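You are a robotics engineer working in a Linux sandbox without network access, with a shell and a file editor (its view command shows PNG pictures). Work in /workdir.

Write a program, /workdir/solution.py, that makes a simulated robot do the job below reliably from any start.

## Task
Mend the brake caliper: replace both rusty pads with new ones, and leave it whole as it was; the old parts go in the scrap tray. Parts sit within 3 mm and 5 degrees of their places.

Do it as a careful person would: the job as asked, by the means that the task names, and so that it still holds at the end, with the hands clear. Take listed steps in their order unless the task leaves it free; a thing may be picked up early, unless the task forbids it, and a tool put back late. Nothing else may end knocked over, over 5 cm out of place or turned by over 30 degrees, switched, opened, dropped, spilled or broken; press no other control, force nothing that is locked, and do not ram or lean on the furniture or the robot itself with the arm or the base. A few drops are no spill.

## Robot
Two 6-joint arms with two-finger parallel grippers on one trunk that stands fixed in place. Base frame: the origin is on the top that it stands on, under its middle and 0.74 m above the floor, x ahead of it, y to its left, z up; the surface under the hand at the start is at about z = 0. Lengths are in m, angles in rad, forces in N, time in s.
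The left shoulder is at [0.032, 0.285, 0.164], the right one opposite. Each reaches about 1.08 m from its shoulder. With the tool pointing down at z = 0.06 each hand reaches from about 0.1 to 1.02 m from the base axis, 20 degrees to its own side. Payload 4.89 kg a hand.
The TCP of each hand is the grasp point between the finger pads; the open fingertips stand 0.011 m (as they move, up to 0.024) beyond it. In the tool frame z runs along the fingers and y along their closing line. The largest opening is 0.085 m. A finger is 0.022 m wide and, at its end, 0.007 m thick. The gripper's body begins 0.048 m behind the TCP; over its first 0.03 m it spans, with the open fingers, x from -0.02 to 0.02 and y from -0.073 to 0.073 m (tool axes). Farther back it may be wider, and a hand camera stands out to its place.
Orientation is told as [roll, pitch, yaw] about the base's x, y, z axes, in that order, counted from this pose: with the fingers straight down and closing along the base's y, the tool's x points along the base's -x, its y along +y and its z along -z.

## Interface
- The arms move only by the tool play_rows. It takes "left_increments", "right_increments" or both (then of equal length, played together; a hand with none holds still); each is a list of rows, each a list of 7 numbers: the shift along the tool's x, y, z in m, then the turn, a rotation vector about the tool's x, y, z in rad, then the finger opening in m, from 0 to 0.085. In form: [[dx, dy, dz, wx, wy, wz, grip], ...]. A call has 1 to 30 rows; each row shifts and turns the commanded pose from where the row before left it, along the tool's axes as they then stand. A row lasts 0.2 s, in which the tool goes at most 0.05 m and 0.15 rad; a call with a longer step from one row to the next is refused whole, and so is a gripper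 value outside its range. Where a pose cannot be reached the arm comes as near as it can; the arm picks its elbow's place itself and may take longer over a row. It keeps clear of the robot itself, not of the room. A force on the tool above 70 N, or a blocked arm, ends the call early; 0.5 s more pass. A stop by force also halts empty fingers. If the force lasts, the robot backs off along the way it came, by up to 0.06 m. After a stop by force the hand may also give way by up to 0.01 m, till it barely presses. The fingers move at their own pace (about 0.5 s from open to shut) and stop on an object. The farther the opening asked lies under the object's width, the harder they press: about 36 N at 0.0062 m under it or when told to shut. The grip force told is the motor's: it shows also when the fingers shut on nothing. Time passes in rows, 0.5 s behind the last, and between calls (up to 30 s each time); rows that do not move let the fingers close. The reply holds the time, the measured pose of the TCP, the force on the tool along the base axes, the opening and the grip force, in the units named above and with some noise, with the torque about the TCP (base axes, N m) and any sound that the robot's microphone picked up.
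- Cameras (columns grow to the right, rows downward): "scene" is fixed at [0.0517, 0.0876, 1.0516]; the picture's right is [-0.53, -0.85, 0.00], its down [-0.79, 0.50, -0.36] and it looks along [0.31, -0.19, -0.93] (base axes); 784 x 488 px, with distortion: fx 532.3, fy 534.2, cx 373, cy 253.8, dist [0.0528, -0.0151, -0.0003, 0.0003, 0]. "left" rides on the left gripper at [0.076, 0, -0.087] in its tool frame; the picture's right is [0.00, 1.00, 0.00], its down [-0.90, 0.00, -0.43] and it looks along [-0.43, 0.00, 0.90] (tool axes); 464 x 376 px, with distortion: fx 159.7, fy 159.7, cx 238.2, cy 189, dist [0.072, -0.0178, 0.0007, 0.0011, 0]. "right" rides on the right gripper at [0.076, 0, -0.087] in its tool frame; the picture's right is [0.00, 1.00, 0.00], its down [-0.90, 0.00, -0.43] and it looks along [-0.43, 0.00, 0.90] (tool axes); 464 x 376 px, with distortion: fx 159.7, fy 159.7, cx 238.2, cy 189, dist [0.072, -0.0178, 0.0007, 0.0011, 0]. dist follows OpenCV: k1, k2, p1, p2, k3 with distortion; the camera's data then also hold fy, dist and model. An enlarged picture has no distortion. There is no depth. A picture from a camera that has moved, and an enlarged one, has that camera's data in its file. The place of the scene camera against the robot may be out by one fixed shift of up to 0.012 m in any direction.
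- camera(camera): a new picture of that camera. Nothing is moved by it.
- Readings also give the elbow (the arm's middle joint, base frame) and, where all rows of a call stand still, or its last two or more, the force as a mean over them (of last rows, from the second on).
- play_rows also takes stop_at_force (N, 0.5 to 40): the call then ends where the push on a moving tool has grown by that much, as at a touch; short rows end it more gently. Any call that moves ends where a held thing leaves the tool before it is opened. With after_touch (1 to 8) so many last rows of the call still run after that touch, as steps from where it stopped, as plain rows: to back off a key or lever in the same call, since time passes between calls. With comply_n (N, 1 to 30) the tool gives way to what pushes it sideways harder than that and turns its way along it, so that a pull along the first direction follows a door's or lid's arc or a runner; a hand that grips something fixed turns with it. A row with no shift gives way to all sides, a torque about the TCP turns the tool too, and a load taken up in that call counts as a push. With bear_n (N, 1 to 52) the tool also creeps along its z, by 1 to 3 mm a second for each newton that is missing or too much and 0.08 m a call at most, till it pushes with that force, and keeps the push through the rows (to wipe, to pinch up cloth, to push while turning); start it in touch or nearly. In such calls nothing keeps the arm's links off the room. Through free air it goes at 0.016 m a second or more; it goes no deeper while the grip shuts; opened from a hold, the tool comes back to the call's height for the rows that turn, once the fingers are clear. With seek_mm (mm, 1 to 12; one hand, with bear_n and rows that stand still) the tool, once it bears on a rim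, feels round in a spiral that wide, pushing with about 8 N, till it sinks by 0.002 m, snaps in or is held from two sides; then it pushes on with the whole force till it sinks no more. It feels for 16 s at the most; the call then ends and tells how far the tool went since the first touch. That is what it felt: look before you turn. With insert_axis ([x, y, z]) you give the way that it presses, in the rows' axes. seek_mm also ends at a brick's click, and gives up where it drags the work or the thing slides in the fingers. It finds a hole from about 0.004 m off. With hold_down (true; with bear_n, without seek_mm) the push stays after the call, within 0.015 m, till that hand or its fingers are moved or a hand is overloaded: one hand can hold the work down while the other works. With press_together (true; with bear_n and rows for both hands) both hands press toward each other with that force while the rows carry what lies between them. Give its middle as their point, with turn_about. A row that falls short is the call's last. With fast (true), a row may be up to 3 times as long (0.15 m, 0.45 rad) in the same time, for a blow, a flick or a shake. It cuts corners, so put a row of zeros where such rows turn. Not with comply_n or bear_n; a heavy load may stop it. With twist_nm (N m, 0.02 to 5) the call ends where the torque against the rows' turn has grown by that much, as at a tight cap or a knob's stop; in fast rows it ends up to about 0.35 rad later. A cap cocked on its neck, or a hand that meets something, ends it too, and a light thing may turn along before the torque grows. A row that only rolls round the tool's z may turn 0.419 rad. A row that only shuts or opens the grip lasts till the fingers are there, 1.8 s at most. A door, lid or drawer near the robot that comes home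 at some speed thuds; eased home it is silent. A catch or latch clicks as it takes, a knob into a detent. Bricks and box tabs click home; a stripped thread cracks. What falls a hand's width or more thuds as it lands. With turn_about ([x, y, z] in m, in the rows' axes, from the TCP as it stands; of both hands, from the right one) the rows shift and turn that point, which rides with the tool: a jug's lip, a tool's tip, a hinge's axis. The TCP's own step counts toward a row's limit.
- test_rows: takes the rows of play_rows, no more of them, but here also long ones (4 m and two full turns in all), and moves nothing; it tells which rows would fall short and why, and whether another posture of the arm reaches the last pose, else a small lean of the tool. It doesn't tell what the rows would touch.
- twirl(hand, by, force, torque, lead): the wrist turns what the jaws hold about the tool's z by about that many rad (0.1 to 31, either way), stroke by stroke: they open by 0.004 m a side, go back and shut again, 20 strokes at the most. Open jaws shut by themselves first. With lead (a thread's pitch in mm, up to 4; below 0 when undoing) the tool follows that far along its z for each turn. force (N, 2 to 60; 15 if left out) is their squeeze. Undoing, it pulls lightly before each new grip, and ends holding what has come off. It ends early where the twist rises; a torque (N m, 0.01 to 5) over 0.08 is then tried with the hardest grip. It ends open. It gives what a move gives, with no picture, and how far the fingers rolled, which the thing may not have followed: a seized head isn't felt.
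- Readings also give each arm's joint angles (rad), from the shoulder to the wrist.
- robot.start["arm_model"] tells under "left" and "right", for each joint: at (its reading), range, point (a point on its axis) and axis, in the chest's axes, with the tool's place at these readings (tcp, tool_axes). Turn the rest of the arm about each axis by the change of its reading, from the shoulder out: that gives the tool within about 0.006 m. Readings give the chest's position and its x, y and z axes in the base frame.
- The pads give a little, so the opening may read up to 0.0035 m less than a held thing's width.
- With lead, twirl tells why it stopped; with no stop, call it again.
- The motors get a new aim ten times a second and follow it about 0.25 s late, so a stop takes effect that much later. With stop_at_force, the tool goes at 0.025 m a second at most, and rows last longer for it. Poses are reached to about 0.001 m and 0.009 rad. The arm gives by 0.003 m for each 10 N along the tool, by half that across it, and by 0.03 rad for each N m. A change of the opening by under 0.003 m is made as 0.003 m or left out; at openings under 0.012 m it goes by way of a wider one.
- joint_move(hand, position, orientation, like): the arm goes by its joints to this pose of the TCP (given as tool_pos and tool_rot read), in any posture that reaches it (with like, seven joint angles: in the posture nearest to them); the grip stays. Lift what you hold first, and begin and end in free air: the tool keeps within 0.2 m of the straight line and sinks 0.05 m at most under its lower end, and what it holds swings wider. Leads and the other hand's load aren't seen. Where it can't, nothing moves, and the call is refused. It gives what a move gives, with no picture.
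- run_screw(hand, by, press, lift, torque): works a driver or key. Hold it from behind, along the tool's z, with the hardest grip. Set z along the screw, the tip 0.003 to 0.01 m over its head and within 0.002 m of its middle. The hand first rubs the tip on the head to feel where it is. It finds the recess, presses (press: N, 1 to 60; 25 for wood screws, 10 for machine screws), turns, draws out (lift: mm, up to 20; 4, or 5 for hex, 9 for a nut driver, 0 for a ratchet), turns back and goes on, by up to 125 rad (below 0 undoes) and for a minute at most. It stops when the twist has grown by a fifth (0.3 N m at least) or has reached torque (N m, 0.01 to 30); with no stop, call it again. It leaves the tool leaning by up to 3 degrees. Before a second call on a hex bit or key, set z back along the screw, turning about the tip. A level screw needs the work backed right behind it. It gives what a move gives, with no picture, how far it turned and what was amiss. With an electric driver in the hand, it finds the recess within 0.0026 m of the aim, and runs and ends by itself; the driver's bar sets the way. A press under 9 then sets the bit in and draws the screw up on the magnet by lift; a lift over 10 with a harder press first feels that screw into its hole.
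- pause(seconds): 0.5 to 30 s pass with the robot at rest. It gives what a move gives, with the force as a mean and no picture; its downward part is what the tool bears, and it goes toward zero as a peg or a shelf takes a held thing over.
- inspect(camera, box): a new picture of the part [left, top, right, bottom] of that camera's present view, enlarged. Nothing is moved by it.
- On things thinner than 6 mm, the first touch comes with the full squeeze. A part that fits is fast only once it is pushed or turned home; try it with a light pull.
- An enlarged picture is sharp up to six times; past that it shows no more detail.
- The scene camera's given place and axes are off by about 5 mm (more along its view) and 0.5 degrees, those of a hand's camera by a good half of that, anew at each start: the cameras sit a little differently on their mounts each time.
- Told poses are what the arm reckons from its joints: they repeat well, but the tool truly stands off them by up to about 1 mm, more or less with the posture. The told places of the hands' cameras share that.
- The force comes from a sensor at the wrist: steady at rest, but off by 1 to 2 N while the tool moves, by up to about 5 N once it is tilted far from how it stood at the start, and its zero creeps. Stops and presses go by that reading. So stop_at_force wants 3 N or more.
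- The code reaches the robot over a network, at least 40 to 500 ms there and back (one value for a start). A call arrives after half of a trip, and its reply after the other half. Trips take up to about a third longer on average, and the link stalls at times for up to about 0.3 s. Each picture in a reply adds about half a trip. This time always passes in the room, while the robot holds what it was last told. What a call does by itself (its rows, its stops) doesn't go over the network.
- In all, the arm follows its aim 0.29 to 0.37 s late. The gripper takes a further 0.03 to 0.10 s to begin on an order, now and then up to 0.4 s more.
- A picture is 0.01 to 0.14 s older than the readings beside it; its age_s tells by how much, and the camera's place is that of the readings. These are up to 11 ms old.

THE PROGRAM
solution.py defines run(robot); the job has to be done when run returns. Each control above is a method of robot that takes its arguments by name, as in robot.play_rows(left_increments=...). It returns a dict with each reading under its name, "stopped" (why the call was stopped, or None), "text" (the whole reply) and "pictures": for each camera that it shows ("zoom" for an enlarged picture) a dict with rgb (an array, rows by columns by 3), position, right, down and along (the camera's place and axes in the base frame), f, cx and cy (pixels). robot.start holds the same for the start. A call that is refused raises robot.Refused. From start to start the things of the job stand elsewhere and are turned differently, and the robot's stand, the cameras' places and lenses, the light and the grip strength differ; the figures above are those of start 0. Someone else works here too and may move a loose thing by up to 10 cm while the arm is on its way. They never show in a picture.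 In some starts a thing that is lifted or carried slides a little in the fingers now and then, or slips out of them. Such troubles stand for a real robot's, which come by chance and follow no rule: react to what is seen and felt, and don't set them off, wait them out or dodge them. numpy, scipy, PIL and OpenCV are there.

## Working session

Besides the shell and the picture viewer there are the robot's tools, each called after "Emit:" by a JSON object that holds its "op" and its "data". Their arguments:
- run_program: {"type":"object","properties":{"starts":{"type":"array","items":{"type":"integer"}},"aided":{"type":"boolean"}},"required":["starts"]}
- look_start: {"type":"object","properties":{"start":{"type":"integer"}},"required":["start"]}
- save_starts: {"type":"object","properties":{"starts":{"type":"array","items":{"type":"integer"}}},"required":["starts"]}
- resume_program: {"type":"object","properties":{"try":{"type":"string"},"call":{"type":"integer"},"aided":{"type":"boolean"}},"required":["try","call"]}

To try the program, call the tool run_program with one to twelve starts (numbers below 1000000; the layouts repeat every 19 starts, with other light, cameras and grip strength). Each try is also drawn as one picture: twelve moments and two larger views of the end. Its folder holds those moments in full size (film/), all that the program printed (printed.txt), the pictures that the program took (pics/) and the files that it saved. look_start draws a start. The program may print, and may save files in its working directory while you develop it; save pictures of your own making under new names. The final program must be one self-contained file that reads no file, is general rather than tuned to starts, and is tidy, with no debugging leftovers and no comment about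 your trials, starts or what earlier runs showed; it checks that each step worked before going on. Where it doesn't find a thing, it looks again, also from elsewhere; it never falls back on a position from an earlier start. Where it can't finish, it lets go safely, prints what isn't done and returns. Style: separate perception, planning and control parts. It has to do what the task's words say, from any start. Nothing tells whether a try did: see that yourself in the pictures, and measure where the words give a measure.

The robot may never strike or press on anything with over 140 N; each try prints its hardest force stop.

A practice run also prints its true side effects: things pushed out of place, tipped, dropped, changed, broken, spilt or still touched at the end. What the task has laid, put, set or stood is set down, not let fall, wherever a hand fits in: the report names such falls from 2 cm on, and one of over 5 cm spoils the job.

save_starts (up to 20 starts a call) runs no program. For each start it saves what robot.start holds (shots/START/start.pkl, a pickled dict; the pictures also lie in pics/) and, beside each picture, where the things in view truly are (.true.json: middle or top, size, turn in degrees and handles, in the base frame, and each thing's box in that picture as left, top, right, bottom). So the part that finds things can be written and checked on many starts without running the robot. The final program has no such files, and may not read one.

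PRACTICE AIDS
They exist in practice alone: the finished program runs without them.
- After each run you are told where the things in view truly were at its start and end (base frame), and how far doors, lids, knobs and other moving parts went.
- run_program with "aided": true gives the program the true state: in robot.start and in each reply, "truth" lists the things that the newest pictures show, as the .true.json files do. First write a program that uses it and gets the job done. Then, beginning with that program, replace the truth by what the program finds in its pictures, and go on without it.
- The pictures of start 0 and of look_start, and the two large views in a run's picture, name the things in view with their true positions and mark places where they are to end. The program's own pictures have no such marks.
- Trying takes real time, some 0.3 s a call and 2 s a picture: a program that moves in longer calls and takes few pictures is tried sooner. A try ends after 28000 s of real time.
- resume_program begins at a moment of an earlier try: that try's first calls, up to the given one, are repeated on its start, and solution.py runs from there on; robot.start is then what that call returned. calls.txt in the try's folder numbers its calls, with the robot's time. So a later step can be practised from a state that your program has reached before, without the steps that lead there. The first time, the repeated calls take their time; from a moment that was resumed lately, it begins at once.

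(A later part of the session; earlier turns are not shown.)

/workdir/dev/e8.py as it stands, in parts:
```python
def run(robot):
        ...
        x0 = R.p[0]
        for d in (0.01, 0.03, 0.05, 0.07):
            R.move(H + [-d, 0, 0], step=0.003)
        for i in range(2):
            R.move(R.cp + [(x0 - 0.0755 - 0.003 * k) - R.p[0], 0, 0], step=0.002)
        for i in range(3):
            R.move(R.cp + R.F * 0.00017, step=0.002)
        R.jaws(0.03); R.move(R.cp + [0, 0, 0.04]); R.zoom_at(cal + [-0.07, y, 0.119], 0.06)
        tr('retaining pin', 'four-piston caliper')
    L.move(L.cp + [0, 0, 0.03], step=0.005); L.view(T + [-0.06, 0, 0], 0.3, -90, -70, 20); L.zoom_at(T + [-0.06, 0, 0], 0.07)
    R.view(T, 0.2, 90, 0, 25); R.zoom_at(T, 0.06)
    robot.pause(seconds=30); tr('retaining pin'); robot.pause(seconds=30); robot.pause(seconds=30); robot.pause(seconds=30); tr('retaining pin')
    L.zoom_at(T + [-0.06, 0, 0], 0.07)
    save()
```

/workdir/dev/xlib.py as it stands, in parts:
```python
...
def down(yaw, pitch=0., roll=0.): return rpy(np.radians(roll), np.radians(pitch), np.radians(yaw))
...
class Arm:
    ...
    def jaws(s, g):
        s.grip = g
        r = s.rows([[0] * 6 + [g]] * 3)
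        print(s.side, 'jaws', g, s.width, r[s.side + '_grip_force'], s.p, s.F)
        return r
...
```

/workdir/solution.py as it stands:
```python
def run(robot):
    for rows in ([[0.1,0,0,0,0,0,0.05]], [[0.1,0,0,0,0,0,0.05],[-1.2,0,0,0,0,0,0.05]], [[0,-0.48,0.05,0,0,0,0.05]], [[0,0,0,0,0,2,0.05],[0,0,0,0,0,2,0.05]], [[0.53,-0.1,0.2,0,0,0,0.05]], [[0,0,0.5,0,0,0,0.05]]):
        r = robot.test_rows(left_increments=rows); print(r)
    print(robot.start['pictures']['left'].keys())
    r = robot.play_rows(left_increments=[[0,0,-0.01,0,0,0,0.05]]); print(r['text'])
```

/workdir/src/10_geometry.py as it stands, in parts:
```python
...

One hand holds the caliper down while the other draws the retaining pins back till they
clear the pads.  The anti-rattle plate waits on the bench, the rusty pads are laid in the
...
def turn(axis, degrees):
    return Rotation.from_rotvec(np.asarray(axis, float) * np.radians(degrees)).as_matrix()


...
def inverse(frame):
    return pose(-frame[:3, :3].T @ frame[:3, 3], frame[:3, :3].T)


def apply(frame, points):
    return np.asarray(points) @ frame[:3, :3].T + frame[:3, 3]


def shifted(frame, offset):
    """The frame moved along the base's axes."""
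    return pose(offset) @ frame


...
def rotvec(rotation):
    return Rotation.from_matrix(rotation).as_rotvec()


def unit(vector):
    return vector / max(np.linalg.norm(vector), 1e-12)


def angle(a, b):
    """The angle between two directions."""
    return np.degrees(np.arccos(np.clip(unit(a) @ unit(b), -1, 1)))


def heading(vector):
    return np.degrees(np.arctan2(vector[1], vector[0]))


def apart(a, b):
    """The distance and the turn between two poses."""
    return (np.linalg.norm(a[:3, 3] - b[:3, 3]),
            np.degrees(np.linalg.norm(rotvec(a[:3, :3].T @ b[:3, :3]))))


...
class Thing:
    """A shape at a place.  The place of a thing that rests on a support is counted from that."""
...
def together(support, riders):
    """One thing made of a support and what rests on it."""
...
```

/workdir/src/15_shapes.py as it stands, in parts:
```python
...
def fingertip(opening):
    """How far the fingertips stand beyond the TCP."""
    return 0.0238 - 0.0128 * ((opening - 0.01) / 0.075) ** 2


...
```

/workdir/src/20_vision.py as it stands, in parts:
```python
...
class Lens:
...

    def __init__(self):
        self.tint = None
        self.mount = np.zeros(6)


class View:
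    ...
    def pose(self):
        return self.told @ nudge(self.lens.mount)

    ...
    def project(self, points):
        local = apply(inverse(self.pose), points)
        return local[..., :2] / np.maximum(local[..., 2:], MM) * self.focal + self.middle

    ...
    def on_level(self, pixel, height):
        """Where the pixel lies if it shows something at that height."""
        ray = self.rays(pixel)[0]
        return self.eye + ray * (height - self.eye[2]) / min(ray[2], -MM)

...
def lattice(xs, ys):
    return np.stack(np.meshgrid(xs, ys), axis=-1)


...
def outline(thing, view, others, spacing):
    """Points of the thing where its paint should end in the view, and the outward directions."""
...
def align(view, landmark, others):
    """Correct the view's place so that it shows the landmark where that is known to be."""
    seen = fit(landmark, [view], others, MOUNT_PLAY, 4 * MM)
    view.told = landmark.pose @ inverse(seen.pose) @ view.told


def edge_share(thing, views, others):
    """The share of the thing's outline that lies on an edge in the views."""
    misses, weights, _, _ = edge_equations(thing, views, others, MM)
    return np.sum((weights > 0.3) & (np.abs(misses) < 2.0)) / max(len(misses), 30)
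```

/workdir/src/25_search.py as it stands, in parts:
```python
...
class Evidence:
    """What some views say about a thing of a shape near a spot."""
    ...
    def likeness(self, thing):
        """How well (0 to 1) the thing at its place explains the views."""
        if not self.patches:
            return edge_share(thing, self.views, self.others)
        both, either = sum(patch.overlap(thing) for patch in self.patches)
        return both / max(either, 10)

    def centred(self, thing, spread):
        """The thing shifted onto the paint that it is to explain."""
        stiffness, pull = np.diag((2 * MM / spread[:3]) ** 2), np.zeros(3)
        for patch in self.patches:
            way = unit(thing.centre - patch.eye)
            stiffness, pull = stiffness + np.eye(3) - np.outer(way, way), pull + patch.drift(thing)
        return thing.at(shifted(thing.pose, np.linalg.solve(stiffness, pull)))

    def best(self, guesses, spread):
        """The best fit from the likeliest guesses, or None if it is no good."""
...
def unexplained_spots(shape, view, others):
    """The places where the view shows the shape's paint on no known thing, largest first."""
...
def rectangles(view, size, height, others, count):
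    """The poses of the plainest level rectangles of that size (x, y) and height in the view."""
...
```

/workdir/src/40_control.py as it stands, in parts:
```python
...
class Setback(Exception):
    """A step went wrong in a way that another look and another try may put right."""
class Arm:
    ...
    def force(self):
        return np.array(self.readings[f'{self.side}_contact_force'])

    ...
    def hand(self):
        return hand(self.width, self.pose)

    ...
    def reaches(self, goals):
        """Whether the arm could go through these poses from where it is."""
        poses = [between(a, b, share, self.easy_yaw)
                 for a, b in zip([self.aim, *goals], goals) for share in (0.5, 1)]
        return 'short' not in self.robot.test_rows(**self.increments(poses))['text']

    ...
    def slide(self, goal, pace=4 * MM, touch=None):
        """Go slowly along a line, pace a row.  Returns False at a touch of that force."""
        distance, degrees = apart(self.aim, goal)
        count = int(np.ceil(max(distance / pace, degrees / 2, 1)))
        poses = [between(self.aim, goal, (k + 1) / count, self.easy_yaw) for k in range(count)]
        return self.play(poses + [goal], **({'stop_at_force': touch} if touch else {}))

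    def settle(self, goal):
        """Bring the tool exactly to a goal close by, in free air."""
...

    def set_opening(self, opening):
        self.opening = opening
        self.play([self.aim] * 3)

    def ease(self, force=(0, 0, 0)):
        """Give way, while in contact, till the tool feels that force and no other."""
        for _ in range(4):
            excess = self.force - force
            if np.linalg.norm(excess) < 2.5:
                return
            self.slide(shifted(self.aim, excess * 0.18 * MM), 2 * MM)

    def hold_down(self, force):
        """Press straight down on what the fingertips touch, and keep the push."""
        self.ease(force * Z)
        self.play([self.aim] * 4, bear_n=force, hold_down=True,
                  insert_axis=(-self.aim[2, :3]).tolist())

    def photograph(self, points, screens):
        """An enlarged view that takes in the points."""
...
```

```bash
cd /workdir && cat > src/30_planning.py <<'EOF'
# ==========================================================================================
# Planning: what is known, what to do next, where to grip, where to put, and which way to go
# ==========================================================================================

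DOWN = np.diag([-1.0, 1.0, -1.0])   # the tool's axes at roll, pitch and yaw zero
WIDEST = 0.085
HOVER = 0.045                       # a hand stops this far short of a grasp for its last look
LEAN = 57                           # a rusty pad is tipped so far before it is let go


class Bench:
    """What is known about the things.  The place of a missing one is only where to look first."""

    def __init__(self):
        self.caliper = Thing(CALIPER, pose((0.32, 0, 0)))
        self.stand = Thing(STAND, pose((0.32, -0.25, 0)))
        self.tray = Thing(TRAY, pose((0.32, 0.25, 0)))
        self.plate = Thing(PLATE, PLATE_SEATS[0], self.caliper)
        self.pins = [Thing(PIN, seat, self.caliper) for seat in PIN_SEATS]
        self.rusty_pads = [Thing(RUSTY_PAD, seat, self.caliper) for seat in PAD_SEATS]
        self.new_pads = [Thing(NEW_PAD, slot, self.stand) for slot in STAND_SLOTS]
        self.supports = [self.caliper, self.stand, self.tray]
        self.parts = [self.plate, *self.pins, *self.rusty_pads, *self.new_pads]
        self.missing = list(self.supports)

    def known(self, *left_out):
        """The things with a known place, but for those named and what they hold."""
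        gone = [*left_out, *self.missing]
        return [thing for thing in self.supports + self.parts
                if thing not in gone and thing.support not in gone]

    def held_by(self, support):
        return [part for part in self.parts if part.support is support and part not in self.missing]

    def obstacles(self, *left_out):
        ahead = max(thing.centre[0] for thing in self.supports + self.parts)
        return [*self.known(*left_out), Thing(TRUNK, pose()), Thing(BACKDROP, pose(ahead * X))]

    def record(self, thing, place):
        """Note that the thing rests at that place, and on what."""
        thing.place, thing.support = place, None
        if thing in self.missing:
            self.missing.remove(thing)
        for support in self.supports:
            if thing in self.parts and support not in self.missing and rests_on(thing, support):
                thing.place, thing.support = inverse(support.pose) @ place, support
                return

    def lose(self, thing):
        thing.place, thing.support = thing.pose, None
        if thing not in self.missing:
            self.missing.append(thing)

    def seat_of(self, part):
        """The seat of the caliper in which the part sits properly, or None."""
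        for seat in SEATS[part.shape] if part.support is self.caliper else ():
            middle = pose(part.shape.middle)
            distance, degrees = apart(part.place @ middle, seat @ middle)
            if distance < (1.2 if part.shape is PIN else 2.3) * MM and degrees < 3.5:
                return seat
        return None

    def boss_of(self, pin):
        """The seat whose front boss holds the pin, or None."""
        for seat in PIN_SEATS if pin.support is self.caliper else ():
            mouth = apply(inverse(pin.place) @ seat, 8 * MM * X)
            if (np.linalg.norm(mouth[1:]) < 3 * MM and 0 < mouth[0] < 94 * MM
                    and angle(pin.place[:3, 0], X) < 15):
                return seat
        return None

    def free_seats(self, part):
        """The seats for the part that no other part is in."""
        taken = [self.boss_of(other) if other.shape is PIN else self.seat_of(other)
                 for other in self.parts if other is not part]
        return [seat for seat in SEATS[part.shape] if not any(seat is used for used in taken)]

    def drawn(self, pin):
        """How far the pin stands out from its seat; inf if it is in none."""
        seat = self.boss_of(pin)
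        return np.inf if seat is None else seat[0, 3] - pin.place[0, 3]

    def undone(self):
        """The parts that are not known to be where they have to end."""
        return [part for part in self.parts
                if (part.support is not self.tray if part in self.rusty_pads
                    else self.seat_of(part) is None)]


def rests_on(thing, support):
    overhang = 0.03 if thing.foot > 0.06 else 0.0
    centre = apply(inverse(support.pose), thing.centre)
    return np.all(np.abs(centre[:2]) < support.shape.points[:, :2].max(0) + overhang)


def next_step(bench):
    """What to do next, and to which thing; None when the job is done."""
    for thing in bench.supports + bench.parts:
        if thing in bench.missing:
            return 'find', thing
    undone = bench.undone()
    pads = [pad for pad in bench.rusty_pads + bench.new_pads if pad in undone]
    pads.sort(key=lambda pad: pad.support is not bench.caliper or bench.seat_of(pad) is not None)
    must_open = any(pad.shape is NEW_PAD or pad.support is bench.caliper for pad in pads)
    if must_open or bench.plate in undone:
        for pin in bench.pins:
            if bench.drawn(pin) < PIN_CLEAR:
                return 'draw', pin
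    if must_open and bench.plate.support is bench.caliper:
        return 'lay aside', bench.plate
    if pads:
        return ('seat' if pads[0].shape is NEW_PAD else 'scrap'), pads[0]
    if undone:
        return ('seat' if undone[0] is bench.plate else 'push home'), undone[0]
    return None


# The tool's pose in the part's frame, the width held, the opening to come with, and a penalty.
Grasp = collections.namedtuple('Grasp', 'pose width opening cost')
# A pose to bring a part to, a penalty, and the pose in which it comes to rest there.
Goal = collections.namedtuple('Goal', 'pose cost rest')


def pinches(tips, along, closing, width, cost, spare=18):
    """Both grasps with the fingertips at tips (mm), pointing along and closing as given."""
    return [Grasp(pose(np.asarray(tips) * MM - along * fingertip(width * MM),
                       np.c_[np.cross(way, along), way, along]),
                  width * MM, min((width + spare) * MM, WIDEST), cost)
            for way in (closing, -closing)]


def pad_grasps():
    """By the faces of the tab, as deep as may be; else across the edges, from any slant."""
    grasps = pinches(66 * Z, -Z, X, 5, 0) + pinches(76 * Z, -Z, X, 5, 3, 10)
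    for (height, width), slant, past in itertools.product(
            ((70, 70), (38, 76), (85, 28)), (-90, -60, -45, -35, 35, 45, 60, 90), (12, 4.5, 1.5)):
        along = turn(Y, slant) @ -Z
        depth = (past - 11 * abs(along[2])) / abs(along[0])
        grasps += pinches(height * Z + depth * along, along, Y, width,
                          6 - past / 4 + abs(height - 38) / 20)
    return grasps


def plate_grasps():
    return pinches(4.5 * Z, -Z, Y, 20, 0) + pinches(4.5 * Z, -Z, X, 20, 2)


def pin_grasps():
    return pinches((-4.5, 0, -4.5), -Z, Y, 12, 0)[1:]


GRASPS = {NEW_PAD: pad_grasps(), RUSTY_PAD: pad_grasps(), PLATE: plate_grasps(), PIN: pin_grasps()}


def gap(points, obstacles):
    """The least distance from the points to the bench or an obstacle."""
    least = points[:, 2].min()
    for thing in obstacles:
        near = np.linalg.norm(points - thing.centre, axis=1) < thing.shape.radius + max(least, 0)
        if near.any():
            least = min(least, thing.distance(points[near]).min())
    return least


def lean_and_yaw(tool, easy_yaw):
    """The tool's lean from straight down (a rotation vector), and its yaw near easy_yaw."""
    axis, degrees = unit(np.cross(-Z, tool[:3, 2])), angle(-Z, tool[:3, 2])
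    yaw = heading(turn(axis, -degrees) @ -tool[:3, 0])
    return np.r_[axis * degrees, (yaw - easy_yaw + 180) % 360 - 180 + easy_yaw]


def between(a, b, share, easy_yaw):
    """The tool pose that share of the way from a to b, going the way round that the wrist can."""
    blend = (1 - share) * lean_and_yaw(a, easy_yaw) + share * lean_and_yaw(b, easy_yaw)
    return pose((1 - share) * a[:3, 3] + share * b[:3, 3],
                turn(blend[:3], 1) @ turn(Z, blend[3]) @ DOWN)


def strain(tool, easy_yaw):
    """A penalty for an awkward pose of the tool."""
    *lean, yaw = lean_and_yaw(tool, easy_yaw)
    return (np.linalg.norm(lean) / 45) ** 4 + ((yaw - easy_yaw) / 90) ** 2


def hand_fits(grasp, place, obstacles):
    """Whether the hand has room to come to the grasp, and to shut, with the part at that place."""
    stages = ((grasp.width, 0), (grasp.opening, 0), (grasp.opening, HOVER / 2))
    return all(gap(apply(place @ grasp.pose @ pose(-back * Z), hand(opening).shape.skin),
                   obstacles) > -0.7 * MM for opening, back in stages)


def transfers(part, grasps, goals, obstacles, easy_yaw):
    """The pairs of a grasp and a goal for which the hand has room at both ends, best first."""
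    usable = [(grasp.cost + strain(part.pose @ grasp.pose, easy_yaw), grasp) for grasp in grasps]
    pairs = [(cost + goal.cost + strain(goal.pose @ grasp.pose, easy_yaw), grasp, goal)
             for cost, grasp in usable if cost < 20 and hand_fits(grasp, part.pose, obstacles)
             for goal in goals]
    for cost, grasp, goal in sorted(pairs, key=lambda pair: pair[0]):
        if cost < 30 and hand_fits(grasp, goal.pose, obstacles):
            yield grasp, goal


def grounded(shape, place, height):
    """The place raised or lowered till the shape's lowest point is at that height."""
    return shifted(place, (height - Thing(shape, place).foot) * Z)


def seat_goals(bench, part):
    places = [bench.caliper.pose @ seat for seat in bench.free_seats(part)]
    return [Goal(place, 6 * index * (part.shape is PLATE), place)
            for index, place in enumerate(places)]


def tray_goals(bench, pad):
    """Ways to lay a pad in the tray, tipped or flat, and beside rather than on the other one."""
    goals, others = [], [other for other in bench.held_by(bench.tray) if other is not pad]
    for yaw, across, along, face in itertools.product((0, 180), (-31, 31), (-24, -86), (90, -90)):
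        foot = bench.tray.pose @ pose(rotation=turn(Z, yaw)) @ pose((across * MM, along * MM, 0))
        tipped, flat = (grounded(pad.shape, foot @ pose(rotation=turn(X, -lean) @ turn(Z, face)),
                                 TRAY_FLOOR) for lean in (LEAN, 90))
        room = min([np.linalg.norm(pad.at(flat).centre - other.centre) for other in others] + [0.1])
        cost = (0.1 - room) * 100 - along / 100
        goals += [Goal(tipped, cost, flat), Goal(flat, cost, flat)]
    return goals


def bench_goals(bench, part):
    """Ways to lay a part on a free piece of the bench near the caliper."""
    caliper = bench.caliper.pose
    spots = lattice(np.arange(0.12, caliper[0, 3], 0.02), np.arange(-0.42, 0.2, 0.02))
    spots = np.c_[spots.reshape(-1, 2), np.zeros(spots[..., 0].size)]
    room = np.min([thing.distance(spots + height * Z) for thing in bench.obstacles(part)
                   for height in (0.005, 0.119)], axis=0)
    costs = 10 * np.linalg.norm(spots - caliper[:3, 3], axis=1) + 80 * np.maximum(0.09 - room, 0)
    rests = [turn(Y, 90), turn(Y, -90)] if part.shape in (NEW_PAD, RUSTY_PAD) else [np.eye(3)]
    goals = []
    for index, yaw, rest in itertools.product(costs.argsort()[:4], range(0, 360, 90), rests):
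        place = grounded(part.shape, pose(spots[index], turn(Z, yaw) @ caliper[:3, :3] @ rest), 0)
        goals.append(Goal(place, costs[index], place))
    return goals


def viewpoint(target, distance, yaw, tilt=0):
    """The tool pose whose camera sees the target from that far, in line with the fingers."""
    rotation = turn(Z, yaw) @ turn(Y, -tilt) @ DOWN
    return pose(target - rotation @ (CAMERA[:3, 3] + distance * Z), rotation)


def stations(hint):
    """Spots of the bench to look down on, one after the other, for a thing that is missing."""
    first = np.r_[np.clip(hint[:2], (0.2, -0.45), (0.5, 0.45)), 0]
    grid = [np.array([x, y, 0]) for x in (0.22, 0.42) for y in np.arange(-0.44, 0.45, 0.22)]
    return [first] + sorted(grid, key=lambda spot: np.linalg.norm(spot - first))


def route(skin, start, goal, obstacles, easy_yaw):
    """The corners of the lowest way on which the skin (points in the tool's frame) keeps clear."""
    distance, degrees = apart(start, goal)
    shares = np.linspace(0, 1, int(distance / 0.02 + degrees / 12) + 2)
    for height in np.arange(min(start[2, 3], goal[2, 3]), 0.6, 0.02):
        rise, fall = (shifted(end, max(height - end[2, 3], 0) * Z) for end in (start, goal))
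        if all(gap(apply(between(rise, fall, share, easy_yaw), skin), obstacles) > 0.015
               for share in shares):
            return [rise, fall, goal]
    return None


EOF
cat > src/45_crew.py <<'EOF'
class Crew:
    """Both arms.  One works while the other rests, watches, or holds the caliper down."""

    def __init__(self, robot, bench):
        readings = dict(robot.start)
        self.left, self.right = Arm(robot, 'left', readings), Arm(robot, 'right', readings)
        self.arms = (self.left, self.right)
        self.bench = bench

    def other(self, arm):
        return self.right if arm is self.left else self.left

    def load(self, arm):
        return next(iter(self.bench.held_by(arm)), None)

    def travel(self, arm, goal, opening=None, role='work'):
        """Bring the arm, with what it holds, clear of everything to the goal."""
        other, load = self.other(arm), self.load(arm)
        trespass = other.sign * (goal[1, 3] - self.bench.caliper.pose[1, 3]) > 0.11
        if role in ('work', 'hold') and (other.role == 'work' or trespass):
            self.rest(other)
        if arm.role == 'hold':
            arm.aim = arm.pose
            arm.slide(shifted(arm.aim, 0.035 * Z))
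        arm.role = 'work'
        if opening is not None and load is None:
            arm.opening = opening
        skin = hand(max(arm.width, arm.opening)).shape.skin
        if load is not None:
            held = apply(load.place, load.shape.skin)
            skin = np.vstack([skin, held, held + 0.012 * Z])
        corners = route(skin, arm.aim, goal, self.bench.obstacles(arm) + [other.hand], arm.easy_yaw)
        if corners is None:
            raise Setback(f'there is no clear way for the {arm.side} arm')
        arm.fly(corners)
        arm.role = role

    def rest(self, arm):
        """Take the arm up and out of the way, to its own side."""
        if arm.role != 'rest':
            goal = pose((0.3, 0.42 * arm.sign, 0.36), turn(Z, arm.easy_yaw) @ DOWN)
            self.travel(arm, goal, role='rest')

    def post_watch(self, arm):
        """Have the arm's camera look at the top of the caliper from the side."""
        caliper = self.bench.caliper.pose
        goal = viewpoint(apply(caliper, 0.15 * Z), 0.27,
                         heading(caliper[:3, 0]) - 115 * arm.sign, 60)
        if arm.role != 'watch' or apart(arm.pose, goal)[0] > 0.015:
            self.travel(arm, goal, 0.0, 'watch')

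    def hold_caliper(self):
        """Have the left hand press the caliper onto the bench."""
        arm, caliper = self.left, self.bench.caliper.pose
        if arm.role == 'hold' and arm.force[2] > 30:
            return
        rotation = caliper[:3, :3] @ turn(Z, -90) @ turn(Y, -45) @ DOWN
        goal = pose(apply(caliper, (0.04, 0.06, 0.12)), rotation) @ pose(-fingertip(0) * Z)
        self.travel(arm, shifted(goal, 0.04 * Z), 0.0, 'hold')
        if not arm.slide(shifted(goal, 4 * MM * Z), touch=5):
            raise Setback('the left hand met something above the caliper')
        if arm.slide(shifted(goal, -8 * MM * Z), MM, touch=4):
            raise Setback('the left hand did not meet the caliper')
        arm.hold_down(45)
        if arm.force[2] < 30:
            raise Setback('the left hand has no hold on the caliper')


EOF
cat > src/50_lookout.py <<'EOF'
# ==========================================================================================
# The job: looking for the things, and the steps of the repair
# ==========================================================================================

def ball(centre, radius):
    return centre + radius * np.vstack([np.eye(3), -np.eye(3)])


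def unrolled(place):
    """A pin's place, turned about the pin's own axis till its y is level."""
    axis = place[:3, 0]
    side = unit(np.cross(Z, axis))
    return pose(place[:3, 3], np.c_[axis, side, np.cross(axis, side)])


class Lookout:
    """Keeps what is known about the bench up to date, with the cameras on the hands."""

    def __init__(self, bench, crew):
        self.bench, self.crew = bench, crew

    def view(self, arm, points):
        return arm.photograph(points, [each.hand for each in self.crew.arms])

    def view_from(self, arm, tool, points):
        self.crew.travel(arm, tool)
        return self.view(arm, points)

    def whole(self, thing):
        return together(thing, self.bench.held_by(thing))

    def calibrate(self, arm):
        """Learn how the arm's camera sits on its mount, from views all round the caliper."""
        caliper, sign = self.bench.caliper, arm.sign
        self.inspect(caliper, arm)
        top = apply(caliper.pose, 0.1 * Z)
        tools = [shifted(viewpoint(top, 0.22, 0), 0.1 * side * Y) for side in (sign, -sign)]
        tools += [viewpoint(top, distance, -sign * yaw, tilt)
                  for distance, yaw, tilt in ((0.22, -30, 0), (0.3, 90, 35), (0.22, 150, 0))]
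        views = [self.view_from(arm, tool, ball(top, 0.08)) for tool in tools]
        others = self.bench.known(caliper)
        found = fit_with_mount(self.whole(caliper), views, others)
        if min(edge_share(found, [view], others) for view in views) < 0.45:
            arm.lens.mount = np.zeros(6)
            raise Setback('the views of the caliper do not agree')
        self.bench.record(caliper, found.pose)

    def inspect(self, thing, arm, spread=None):
        """Go and check the thing from above."""
        self.crew.travel(arm, viewpoint(thing.centre, 0.17 + thing.shape.radius, arm.easy_yaw))
        self.check(thing, arm, spread)

    def check(self, thing, arm, spread=None, support=None):
        """Look from where the hands are, and correct the places of the thing and its support."""
        bench = self.bench
        support = support or (thing if thing in bench.supports else thing.support)
        points = apply(thing.pose, thing.shape.points)
        if support is not None:
            body = support.shape.points
            points = np.vstack([points, apply(support.pose, body[body[:, 2] > 0.02])])
        views = [self.view(arm, points)]
        if support is not None:
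            self.follow(support, views, [self.whole(support)], LEVEL)
        if thing is support:
            return
        helper = self.crew.other(arm)
        if helper.role == 'watch' and support is bench.caliper and spread is not None:
            views.append(self.view(helper, points))
            align(views[-1], self.whole(support), bench.known(support))
        guesses = [thing.at(thing.pose)]
        if thing.shape is PIN and spread is not None:
            guesses = [thing.at(thing.pose @ pose(slip * MM * X)) for slip in range(-80, 81, 2)]
        elif spread is not None:
            guesses = [thing.at(shifted(thing.pose, slip * MM * Z)) for slip in range(-24, 25, 3)]
        self.follow(thing, views, guesses, RESTING if spread is None else spread)

    def follow(self, thing, views, guesses, spread):
        """Move the thing to where the views show it; if they don't, it is missing."""
        evidence = Evidence(guesses[0].shape, views, self.bench.known(thing), thing.centre, 0.015)
        found = evidence.best(guesses, spread)
        if found is None:
            if thing.support not in self.crew.arms:
                self.bench.lose(thing)
            raise Setback(f'the {thing.shape.name} is not where it was expected')
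        self.note(thing, found.pose)

    def note(self, thing, place):
        if thing.shape is PIN:
            place = unrolled(place)
        if thing.support in self.crew.arms:
            thing.place = inverse(thing.support.pose) @ place
        else:
            self.bench.record(thing, place)

    def find(self, thing):
        """Search the bench for a thing, beginning where it was last known to be."""
        for station in stations(thing.centre):
            arm = self.crew.left if station[1] > 0.12 else self.crew.right
            self.crew.rest(self.crew.other(arm))
            overview = self.view_from(arm, viewpoint(station, HIGH, 0), ball(station, 0.17))
            recognise = self.recognise_support if thing in self.bench.supports else self.recognise_part
            found = recognise(thing, arm, overview)
            if found is not None:
                self.note(thing, found.pose)
                return
        raise Setback(f'the {thing.shape.name} is nowhere to be seen')

    def recognise_support(self, thing, arm, overview):
        whole, others = self.whole(thing), self.bench.known(thing)
        if thing.shape is TRAY:
            rims = rectangles(overview, (0.168, 0.208), 0.028, others, 3)
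            guesses = [whole.at(grounded(TRAY, rim, 0)) for rim in rims]
            return Evidence(TRAY, [overview], others, None, 0).best(guesses, LEVEL)
        for spot in unexplained_spots(thing.shape, overview, others)[:4]:
            spot = overview.on_level(overview.project(spot), 1.5 * thing.shape.middle[2])
            view = self.view(arm, ball(spot, thing.shape.radius))
            evidence = Evidence(whole.shape, [view], others, spot, 0.01)
            guesses = [evidence.centred(whole.at(pose(spot * (1, 1, 0), turn(Z, yaw))), LEVEL)
                       for yaw in range(-90, 90, 6)]
            found = evidence.best(guesses, LEVEL)
            if found is not None:
                return found
        return None

    def recognise_part(self, part, arm, overview):
        shape, others = part.shape, self.bench.known(part)
        if shape is PLATE:
            guesses = [part.at(shifted(top, -2 * MM * Z)) for height in (0.002, 0.115)
                       for top in rectangles(overview, (0.039, 0.104), height, others, 3)]
            return Evidence(PLATE, [overview], others, None, 0).best(guesses, LEVEL)
        for spot in unexplained_spots(shape, overview, others)[:2]:
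            above = viewpoint(spot, HIGH - spot[2], 0)
            views = [self.view_from(arm, shifted(above, offset), ball(spot, shape.radius + 0.03))
                     for offset in (0.16 * Y, 0.1 * X, -0.16 * Y)]
            evidence = Evidence(shape, views, others, spot, 0.03)
            guesses = [part.at(pose(spot - rotation @ shape.middle, rotation))
                       for rotation in attitudes(shape)]
            found = evidence.best([evidence.centred(guess, FREE) for guess in guesses], FREE)
            if found is not None:
                return found
        return None


def attitudes(shape):
    """Rotations that cover the ways in which a part may lie."""
    if shape is PIN:
        return [turn(Z, yaw) @ turn(Y, rise) for yaw in range(0, 360, 6)
                for rise in (-60, -30, -10, 0, 10, 30, 60)]
    flat = [turn(Z, yaw) @ turn(Y, tip) for yaw in range(0, 360, 12) for tip in (-90, 0, 90)]
    return flat + list(Rotation.random(500, random_state=0).as_matrix())


HIGH = 0.45
RESTING = np.array([0.01, 0.01, 1e-5, 0.003, 0.003, 0.1])


EOF
cat > src/60_job.py <<'EOF'
class Job:
    """The steps of the repair.  Each checks its own result, and raises Setback if it fails."""

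    TRIES = 6

    def __init__(self, robot):
        self.bench = Bench()
        self.crew = Crew(robot, self.bench)
        self.lookout = Lookout(self.bench, self.crew)
        self.uncalibrated = [self.crew.left, self.crew.right]

    def mend(self):
        """Do step after step till a last look finds nothing left to do, or the tries run out."""
        steps = {'find': self.lookout.find, 'draw': self.draw, 'lay aside': self.lay_aside,
                 'scrap': self.scrap, 'seat': self.seat, 'push home': self.push_home,
                 'survey': self.survey, 'review': self.review}
        tries = collections.Counter()
        while True:
            action, thing = next_step(self.bench) or ('review', self.bench.caliper)
            if self.uncalibrated and action != 'find':
                action, thing = 'survey', self.bench.caliper
            tries[action, thing] += 1
            if tries[action, thing] > self.TRIES:
                return
            print(f'{action}: {thing.shape.name}')
            try:
                steps[action](thing)
                if action == 'review' and not self.bench.undone():
                    return
            except Setback as setback:
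                print(f'  {setback}')
                self.count_losses()

    def count_losses(self):
        """A part that a hand no longer feels between its fingers is missing."""
        for arm in self.crew.arms:
            load = self.crew.load(arm)
            if load is not None:
                arm.set_opening(0.0)
                if arm.width < 1.2 * MM:
                    self.bench.lose(load)

    def survey(self, _):
        while self.uncalibrated:
            self.lookout.calibrate(self.uncalibrated[0])
            self.uncalibrated.pop(0)

    def review(self, _):
        """Look once more at every part."""
        bench, crew = self.bench, self.crew
        for pad in bench.rusty_pads:
            self.lookout.inspect(pad, crew.left)
        crew.post_watch(crew.left)
        self.lookout.inspect(bench.caliper, crew.right)
        for part in bench.held_by(bench.caliper):
            self.lookout.check(part, crew.right, SNUG)

    # ----- taking and leaving parts -----

    def choose(self, part, goals, arms):
        """An arm, a grasp and one of the goals that go together; None if there are none."""
        grasps = GRASPS[part.shape]
        if part.support in self.crew.arms:
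            arms, width = [part.support], part.support.width
            grasps = [Grasp(inverse(part.place), width, min(width + 0.012, WIDEST), 0)]
        for arm in arms:
            if self.crew.other(arm).role == 'work':
                self.crew.rest(self.crew.other(arm))
            options = transfers(part, grasps, goals, self.bench.obstacles(part), arm.easy_yaw)
            for grasp, goal in itertools.islice(options, 8):
                if arm.reaches([part.pose @ grasp.pose, goal.pose @ grasp.pose]):
                    return arm, grasp, goal
        return None

    def fetch(self, part, goals, arm):
        """Pick the part up so that it can go to one of the goals; returns the arm and that goal."""
        choice = self.choose(part, goals, [arm, self.crew.other(arm)])
        if choice is None:
            raise Setback(f'no hand can take the {part.shape.name} to its place')
        arm, grasp, goal = choice
        if part.support is not arm:
            self.grip(arm, part, grasp)
            self.lift(arm, part)
        return arm, goal

    def grip(self, arm, part, grasp):
        """Come to the part, look at it once more, and shut the fingers on it."""
        hover = pose(-HOVER * Z)
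        self.crew.travel(arm, part.pose @ grasp.pose @ hover, grasp.opening)
        self.lookout.check(part, arm)
        goal = part.pose @ grasp.pose
        arm.slide(goal @ hover)
        if arm.slide(goal @ pose(-5 * MM * Z), touch=5):
            arm.settle(goal @ pose(-5 * MM * Z))
            arm.slide(goal, MM, touch=4)
        if apart(arm.pose, goal)[0] < 3 * MM:
            arm.set_opening(0.0)
            if abs(arm.width - grasp.width) < 3.5 * MM:
                part.place, part.support = inverse(grasp.pose), arm
                return
            arm.set_opening(grasp.opening)
        arm.slide(goal @ hover)
        raise Setback(f'the fingers did not get hold of the {part.shape.name}')

    def lift(self, arm, part):
        """Raise the part straight up till it is clear of what it stood in."""
        skin, others = apply(part.pose, part.shape.skin), self.bench.known(arm)
        rise = next((rise for rise in np.arange(0.02, 0.15, 0.01)
                     if gap(skin + rise * Z, others) > 0.012), 0.15)
        if not arm.slide(shifted(arm.aim, rise * Z), touch=12):
            self.let_go(arm, part, part.pose)
            raise Setback(f'the {part.shape.name} is caught')

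    def let_go(self, arm, part, rest):
        """Open the fingers and draw them away; the part is taken to come to rest as told."""
        self.bench.record(part, rest)
        arm.set_opening(min(arm.width + 0.016, WIDEST))
        back = -arm.aim[:3, 2]
        if abs(arm.aim[2, 1]) > 0.5:   # the part lies on the lower finger, so that must not rise
            back = unit(back * (1, 1, 0))
            arm.slide(shifted(arm.aim, 0.034 * back), 2 * MM, touch=5)
            back = Z
        arm.slide(shifted(arm.aim, HOVER * back), 6 * MM)

    def set_down(self, arm, part, goal):
        """Lower the part from above the goal till it touches, and leave it there."""
        tool = goal.pose @ inverse(part.place)
        arm.slide(shifted(tool, 0.035 * Z))
        if arm.slide(shifted(tool, -0.012 * Z), 1.5 * MM, touch=4):
            arm.slide(shifted(tool, 0.035 * Z))
            raise Setback(f'nothing was felt under the {part.shape.name}')
        self.let_go(arm, part, goal.rest)

    def lay_aside(self, part):
        self.crew.rest(self.crew.left)
        arm, goal = self.fetch(part, bench_goals(self.bench, part), self.crew.right)
        self.crew.travel(arm, shifted(goal.pose @ inverse(part.place), 0.035 * Z))
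        self.set_down(arm, part, goal)
        self.lookout.check(part, arm)

    def scrap(self, pad):
        tray = self.bench.tray
        arm, goal = self.fetch(pad, tray_goals(self.bench, pad), self.crew.left)
        before = tray.pose
        self.lookout.inspect(tray, arm)
        shift = tray.pose @ inverse(before)
        goal = Goal(shift @ goal.pose, 0, shift @ goal.rest)
        self.crew.travel(arm, shifted(goal.pose @ inverse(pad.place), 0.035 * Z))
        self.set_down(arm, pad, goal)
        self.lookout.inspect(pad, arm)

    # ----- the parts of the caliper -----

    def seat(self, part):
        """Put a new pad or the plate into the caliper."""
        bench, crew, caliper = self.bench, self.crew, self.bench.caliper
        if part.support is not crew.left:
            crew.post_watch(crew.left)
        before = caliper.pose
        arm, goal = self.fetch(part, seat_goals(bench, part), crew.right)
        way = [pose(offset) @ inverse(before) @ goal.pose @ pose(inward * MM * X)
               for offset, inward in ways_in(part.shape)]
        crew.travel(arm, caliper.pose @ way[0] @ inverse(part.place))
        crew.post_watch(crew.other(arm))
        self.lookout.check(part, arm, FREE, caliper)
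        tools = [caliper.pose @ place @ inverse(part.place) for place in way]
        arm.settle(tools[0])
        offset = np.zeros(3)
        for tool in tools[1:]:
            offset = self.feel_way(arm, tool, offset)
            if offset is None:
                arm.slide(shifted(arm.aim, (tools[0] - arm.aim)[2, 3] * Z))
                raise Setback(f'the {part.shape.name} does not go in')
        arm.slide(shifted(arm.aim, -0.01 * Z), MM, touch=6)
        arm.ease()
        self.let_go(arm, part, caliper.pose @ inverse(before) @ goal.rest)
        self.lookout.check(part, arm, SNUG)

    def feel_way(self, arm, tool, offset):
        """Go down to the tool pose; where the part lands on something, try a little to the side.
        Returns the offset with which it got there, or None."""
        axes = self.bench.caliper.pose[:3, :3]
        for side in ((0, 0), (1, 0), (-1, 0), (0, 1.6), (0, -1.6), (2, 0), (-2, 0), (0, 3), (0, -3)):
            trial = offset + axes @ np.r_[side, 0] * MM
            goal = shifted(tool, trial)
            if any(side):
                height = arm.pose[2, 3] - goal[2, 3] + 3 * MM
                arm.slide(shifted(arm.aim, 3 * MM * Z))
                arm.settle(shifted(goal, height * Z))
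            if arm.slide(goal, 1.5 * MM, touch=5):
                return trial
        return None

    def draw(self, pin):
        """Pull the pin back till it is clear of the pads, and leave it in its boss."""
        arm, bench = self.crew.right, self.bench
        self.crew.hold_caliper()
        self.grip(arm, pin, GRASPS[PIN][0])
        self.drive(arm, pin, PIN_DRAWN)

    def push_home(self, pin):
        arm, bench = self.crew.right, self.bench
        self.crew.hold_caliper()
        self.grip(arm, pin, GRASPS[PIN][0])
        self.drive(arm, pin, 0.0)

    def drive(self, arm, pin, stand_out):
        """Slide the held pin along its hole till it stands out so far, let it go, and look."""
        caliper = self.bench.caliper.pose
        axis = caliper[:3, 0]
        end = apply(caliper @ PIN_SEATS[0], -stand_out * X)
        try:
            for _ in range(3):
                left = (end - pin.pose[:3, 3]) @ axis
                if abs(left) < MM or not arm.slide(shifted(arm.aim, left * axis), 3 * MM, touch=28):
                    break
            if not stand_out:
                arm.slide(shifted(arm.aim, 8 * MM * axis), MM, touch=7)
            arm.ease()
        finally:
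            self.let_go(arm, pin, unrolled(pin.pose))
        self.lookout.check(pin, arm, SNUG)

    def finish(self):
        for arm in self.crew.arms:
            self.crew.rest(arm)


def ways_in(shape):
    if shape is PLATE:
        return [(0.05 * Z, 0), (0.032 * Z, 0), (0.006 * Z, 0), (0.001 * Z, 0)]
    return [(0.105 * Z, 3), (0.068 * Z, 3), (0.065 * Z, -0.3), (0.04 * Z, -0.3), (0.005 * Z, 0.5)]


def run(robot):
    job = Job(robot)
    job.mend()
    job.finish()
    for part in job.bench.undone():
        print(f'Not done: the {part.shape.name} is not in its place.')
EOF
cat > dev/debug.py <<'EOF'


# ---------------- dev-only instrumentation ----------------
import pickle as _pickle, time as _time
np.set_printoptions(precision=2, suppress=True, linewidth=200)
_NAMES = {'caliper': 'four-piston caliper', 'pin': 'retaining pin', 'new pad': 'new blue pad'}
_D = dict(n=0, truth=[], calls=0, clock=0, job=None, log=[])
class _Robot:
    def __init__(s, r): s._r = r; s.start = r.start; s.Refused = r.Refused
    def __getattr__(s, name):
        f = getattr(s._r, name)
        def g(**kw):
            r = f(**kw); _D['calls'] += 1; _D['clock'] = r.get('clock', _D['clock'])
            if r.get('pictures') and 'truth' in r: _D['truth'] = r['truth']
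            for k in r:
                if 'sound' in k or 'heard' in k: _p('SOUND', k, r[k])
            if r['stopped']: _p('stop', r['stopped'][:90], *[np.array(r[f'{a}_tool_pos']) * 1e3 for a in ('left', 'right') if f'{a}_increments' in kw])
            if name == 'test_rows' and 'short' in r['text']: _p('test', r['text'][:170])
            return r
        return g
def _p(*a): print(f"      [{_D['calls']} {_D['clock']:.0f}s]", *a)
def _err(t):
    c = [x for x in _D['truth'] if x['name'] == _NAMES.get(t.shape.name, t.shape.name)]
    if not c: return ''
    base = {s.name: s for s in (CALIPER, STAND, TRAY, PIN, PLATE, NEW_PAD, RUSTY_PAD)}[t.shape.name]
    m = apply(t.pose, base.middle); x = min(c, key=lambda x: np.linalg.norm(x['centre'] - m))
    return f"err {(m - x['centre']) * 1e3} true yaw {x['yaw']} tilt {x['tilt']}"
def _draw(views, t, others, tag):
    ims = []
    for v in views:
        im = v.rgb.copy()
        for u in v.project(outline(t, v, others, 6)[0]): cv2.circle(im, tuple((u * 16).astype(int)), 10, (0, 255, 0), -1, cv2.LINE_AA, 4)
        ims.append(cv2.resize(im, (464, 380)))
    im = np.hstack(ims); cv2.putText(im, f"{_D['calls']} {tag}", (3, 14), 0, 0.5, (255, 255, 0))
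    _D['n'] += 1; cv2.imwrite(f"fit_{_D['calls']:03d}_{_D['n']:03d}.jpg", im[:, :, ::-1])
def _wrap(cls, name):
    def deco(new):
        old = getattr(cls, name); setattr(cls, name, lambda *a, **k: new(old, *a, **k))
    return deco
@_wrap(Evidence, 'best')
def _(old, s, guesses, spread, *a):
    t0 = _time.process_time(); keep = dict(LEAST_LIKENESS)
    LEAST_LIKENESS.update({k: -1 for k in keep}); t = old(s, guesses, spread, *a); LEAST_LIKENESS.update(keep)
    if t is None: _p('fit none'); return None
    l = s.likeness(t); ok = l >= keep[t.shape.paint]
    cal = _D['job'].bench.caliper.pose
    rel = t.pose if t.shape.name == 'caliper' else inverse(cal) @ t.pose
    _p('fit', t.shape.name, len(s.views), f'like {l:.2f} edge {edge_share(t, s.views, s.others):.2f}', '' if ok else 'REJECT', rel[:3, 3] * 1e3, np.degrees(rotvec(rel[:3, :3])), _err(t), f'{_time.process_time() - t0:.1f}s')
    _draw(s.views, t, s.others, f'{t.shape.name} {l:.2f}')
    return t if ok else None
_fwm = fit_with_mount
def fit_with_mount(t, views, others):
    t = _fwm(t, views, others); _p('mount', views[0].lens.mount * 1e3, np.array([edge_share(t, [v], others) for v in views]), t.pose[:2, 3] * 1e3, f'{heading(t.pose[:3, 0]):.2f}'); _draw(views, t, others, 'cal'); return t
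@_wrap(Arm, 'set_opening')
def _(old, s, o):
    old(s, o); _p(s.side, f'jaws {o * 1e3:.0f} -> {s.width * 1e3:.1f}', s.readings[s.side + '_grip_force'], 'at', apply(inverse(_D['job'].bench.caliper.pose), s.pose[:3, 3]) * 1e3, lean_and_yaw(s.pose, s.easy_yaw), 'F', s.force)
@_wrap(Job, '__init__')
def _(old, s, robot):
    _D['job'] = s; old(s, robot)
_run = run
def run(robot):
    t0 = _time.time(); _run(_Robot(robot)); _p(f'END cpu {_time.process_time():.0f}s wall {_time.time() - t0:.0f}s')
EOF
cat > build.sh <<'EOF'
#!/bin/sh
# ./build.sh -> final file; ./build.sh dev [more files] -> with instrumentation
cd /workdir
cat src/*.py > solution.py
if [ "$1" = dev ]; then shift; cat dev/debug.py "$@" >> solution.py; fi
python -c "import solution"
EOF
chmod +x build.sh; time ./build.sh dev
```

```text
real	0m0.593s
user	0m0.604s
sys	0m0.091s
```

Emit:
{"op": "run_program", "data": {"starts": [3], "aided": true}}

```text
start 3: the program ran to its end; ended at 345 s after 143 calls; force stops 0; side effects: none; picture: runs/012_start3/film.png
truly, at the start (base frame, m): new blue pad middle [0.25, -0.301, 0.054], turned -98.0 degrees; new blue pad middle [0.192, -0.293, 0.054], turned 82.0 degrees; anti-rattle plate middle [0.28, -0.06, 0.123], turned -90.0 degrees; retaining pin middle [0.274, -0.034, 0.119], turned -90.0 degrees; retaining pin middle [0.274, -0.086, 0.119], turned -90.0 degrees; rusty pad middle [0.303, -0.06, 0.096], turned -90.0 degrees; rusty pad middle [0.257, -0.06, 0.096], turned 90.0 degrees; scrap tray inside top [0.265, 0.195, 0.004], turned -90.0 degrees; leaflet middle [0.519, -0.167, 0.133], turned -77.0 degrees; pad stand middle [0.221, -0.297, 0.017], turned -98.0 degrees; four-piston caliper middle [0.28, -0.06, 0.065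], turned -90.0 degrees; firing order chart middle [0.861, -0.06, 0.133], turned 90.0 degrees; scrap tray middle [0.265, 0.195, 0.014], turned -90.0 degrees
truly, at the end (base frame, m): new blue pad middle [0.261, -0.303, 0.053], turned -97.0 degrees; new blue pad middle [0.205, -0.297, 0.054], turned 83.0 degrees; anti-rattle plate middle [0.28, -0.06, 0.123], turned -90.0 degrees; retaining pin middle [0.197, -0.035, 0.112], turned -88.0 degrees; retaining pin middle [0.197, -0.086, 0.111], turned -89.0 degrees; rusty pad middle [0.303, -0.06, 0.096], turned -90.0 degrees; rusty pad middle [0.257, -0.06, 0.096], turned 90.0 degrees; scrap tray inside top [0.265, 0.195, 0.004], turned -90.0 degrees; pad stand middle [0.233, -0.3, 0.017], turned -97.0 degrees; scrap tray middle [0.265, 0.195, 0.014], turned -90.0 degrees; leaflet middle [0.519, -0.167, 0.133], turned -77.0 degrees
 0.04 -0.5 ] true yaw -90.0 tilt 0 0.1s
      [98 241s] fit pin 1 like 0.67 edge 0.89  [-121.48   25.73  120.93] [-0.    0.13  0.46] err [5.94 0.11 5.83] true yaw -90.0 tilt 96 0.0s
      [105 256s] right jaws 0 -> 0.0 24.8 at [-125.82   25.59  140.7 ] [ -0.17   0.17   0.   180.72] F [ 0.2 -0.4  0.5]
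      [106 258s] right jaws 30 -> 29.9 0.2 at [-125.82   25.59  140.7 ] [ -0.17   0.17   0.   180.72] F [ 0.2 -0.4  0.3]
  the fingers did not get hold of the pin
draw: pin
      [109 264s] fit caliper 1 like 0.78 edge 0.95  [280.14 -59.88   0.  ] [0.   0.   0.12] err [ 0.14  0.12 -0.5 ] true yaw -90.0 tilt 0 0.1s
      [109 264s] fit pin 1 like 0.66 edge 0.88  [-120.37   24.87  120.93] [-0.    0.12  1.25] err [ 7.21 -0.19  6.83] true yaw -89.0 tilt 97 0.0s
      [116 279s] right jaws 0 -> 0.0 24.6 at [-124.99   24.14  140.2 ] [ -0.02   0.52   0.   181.7 ] F [ 0.2 -0.4  0.9]
      [117 281s] right jaws 30 -> 29.9 0.0 at [-125.09   24.14  140.2 ] [ -0.01   0.4    0.   181.7 ] F [ 0.4 -0.5  0.8]
  the fingers did not get hold of the pin
draw: pin
      [120 286s] fit caliper 1 like 0.82 edge 0.94  [279.86 -60.02   0.  ] [ 0.    0.   -0.01] err [-0.14 -0.02 -0.5 ] true yaw -90.0 tilt 0 0.1s
      [120 286s] fit pin 1 like 0.72 edge 0.88  [-119.36   23.95  120.93] [-0.    0.12  1.59] err [7.98 0.18 7.83] true yaw -88.0 tilt 98 0.0s
      [127 301s] right jaws 0 -> 0.0 24.6 at [-123.56   24.    140.3 ] [  0.16   0.29  -0.   181.52] F [ 0.4 -0.2  0.1]
      [128 303s] right jaws 30 -> 29.9 0.1 at [-123.66   24.    140.3 ] [  0.17   0.23  -0.   181.52] F [ 0.4 -0.2  0.2]
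  the fingers did not get hold of the pin
draw: pin
      [131 308s] fit caliper 1 like 0.80 edge 0.96  [280.03 -59.68  -0.  ] [0.   0.   0.07] err [ 0.03  0.32 -0.5 ] true yaw -90.0 tilt 0 0.1s
      [131 308s] fit pin 1 like 0.63 edge 0.90  [-118.65   23.89  120.93] [-0.    0.12  1.49] err [8.83 0.27 7.83] true yaw -88.0 tilt 99 0.0s
      [138 323s] right jaws 0 -> 0.0 24.9 at [-123.5    23.94  139.8 ] [ -0.24   0.4    0.   181.47] F [-0.2 -0.5  0.3]
      [139 325s] right jaws 30 -> 29.9 0.0 at [-123.6    23.94  139.9 ] [ -0.24   0.4    0.   181.47] F [-0.1 -0.2  0.4]
  the fingers did not get hold of the pin
Not done: the pin is not in its place.
Not done: the pin is not in its place.
Not done: the rusty pad is not in its place.
Not done: the rusty pad is not in its place.
Not done: the new pad is not in its place.
Not done: the new pad is not in its place.
      [143 345s] END cpu 7s wall 390s
```

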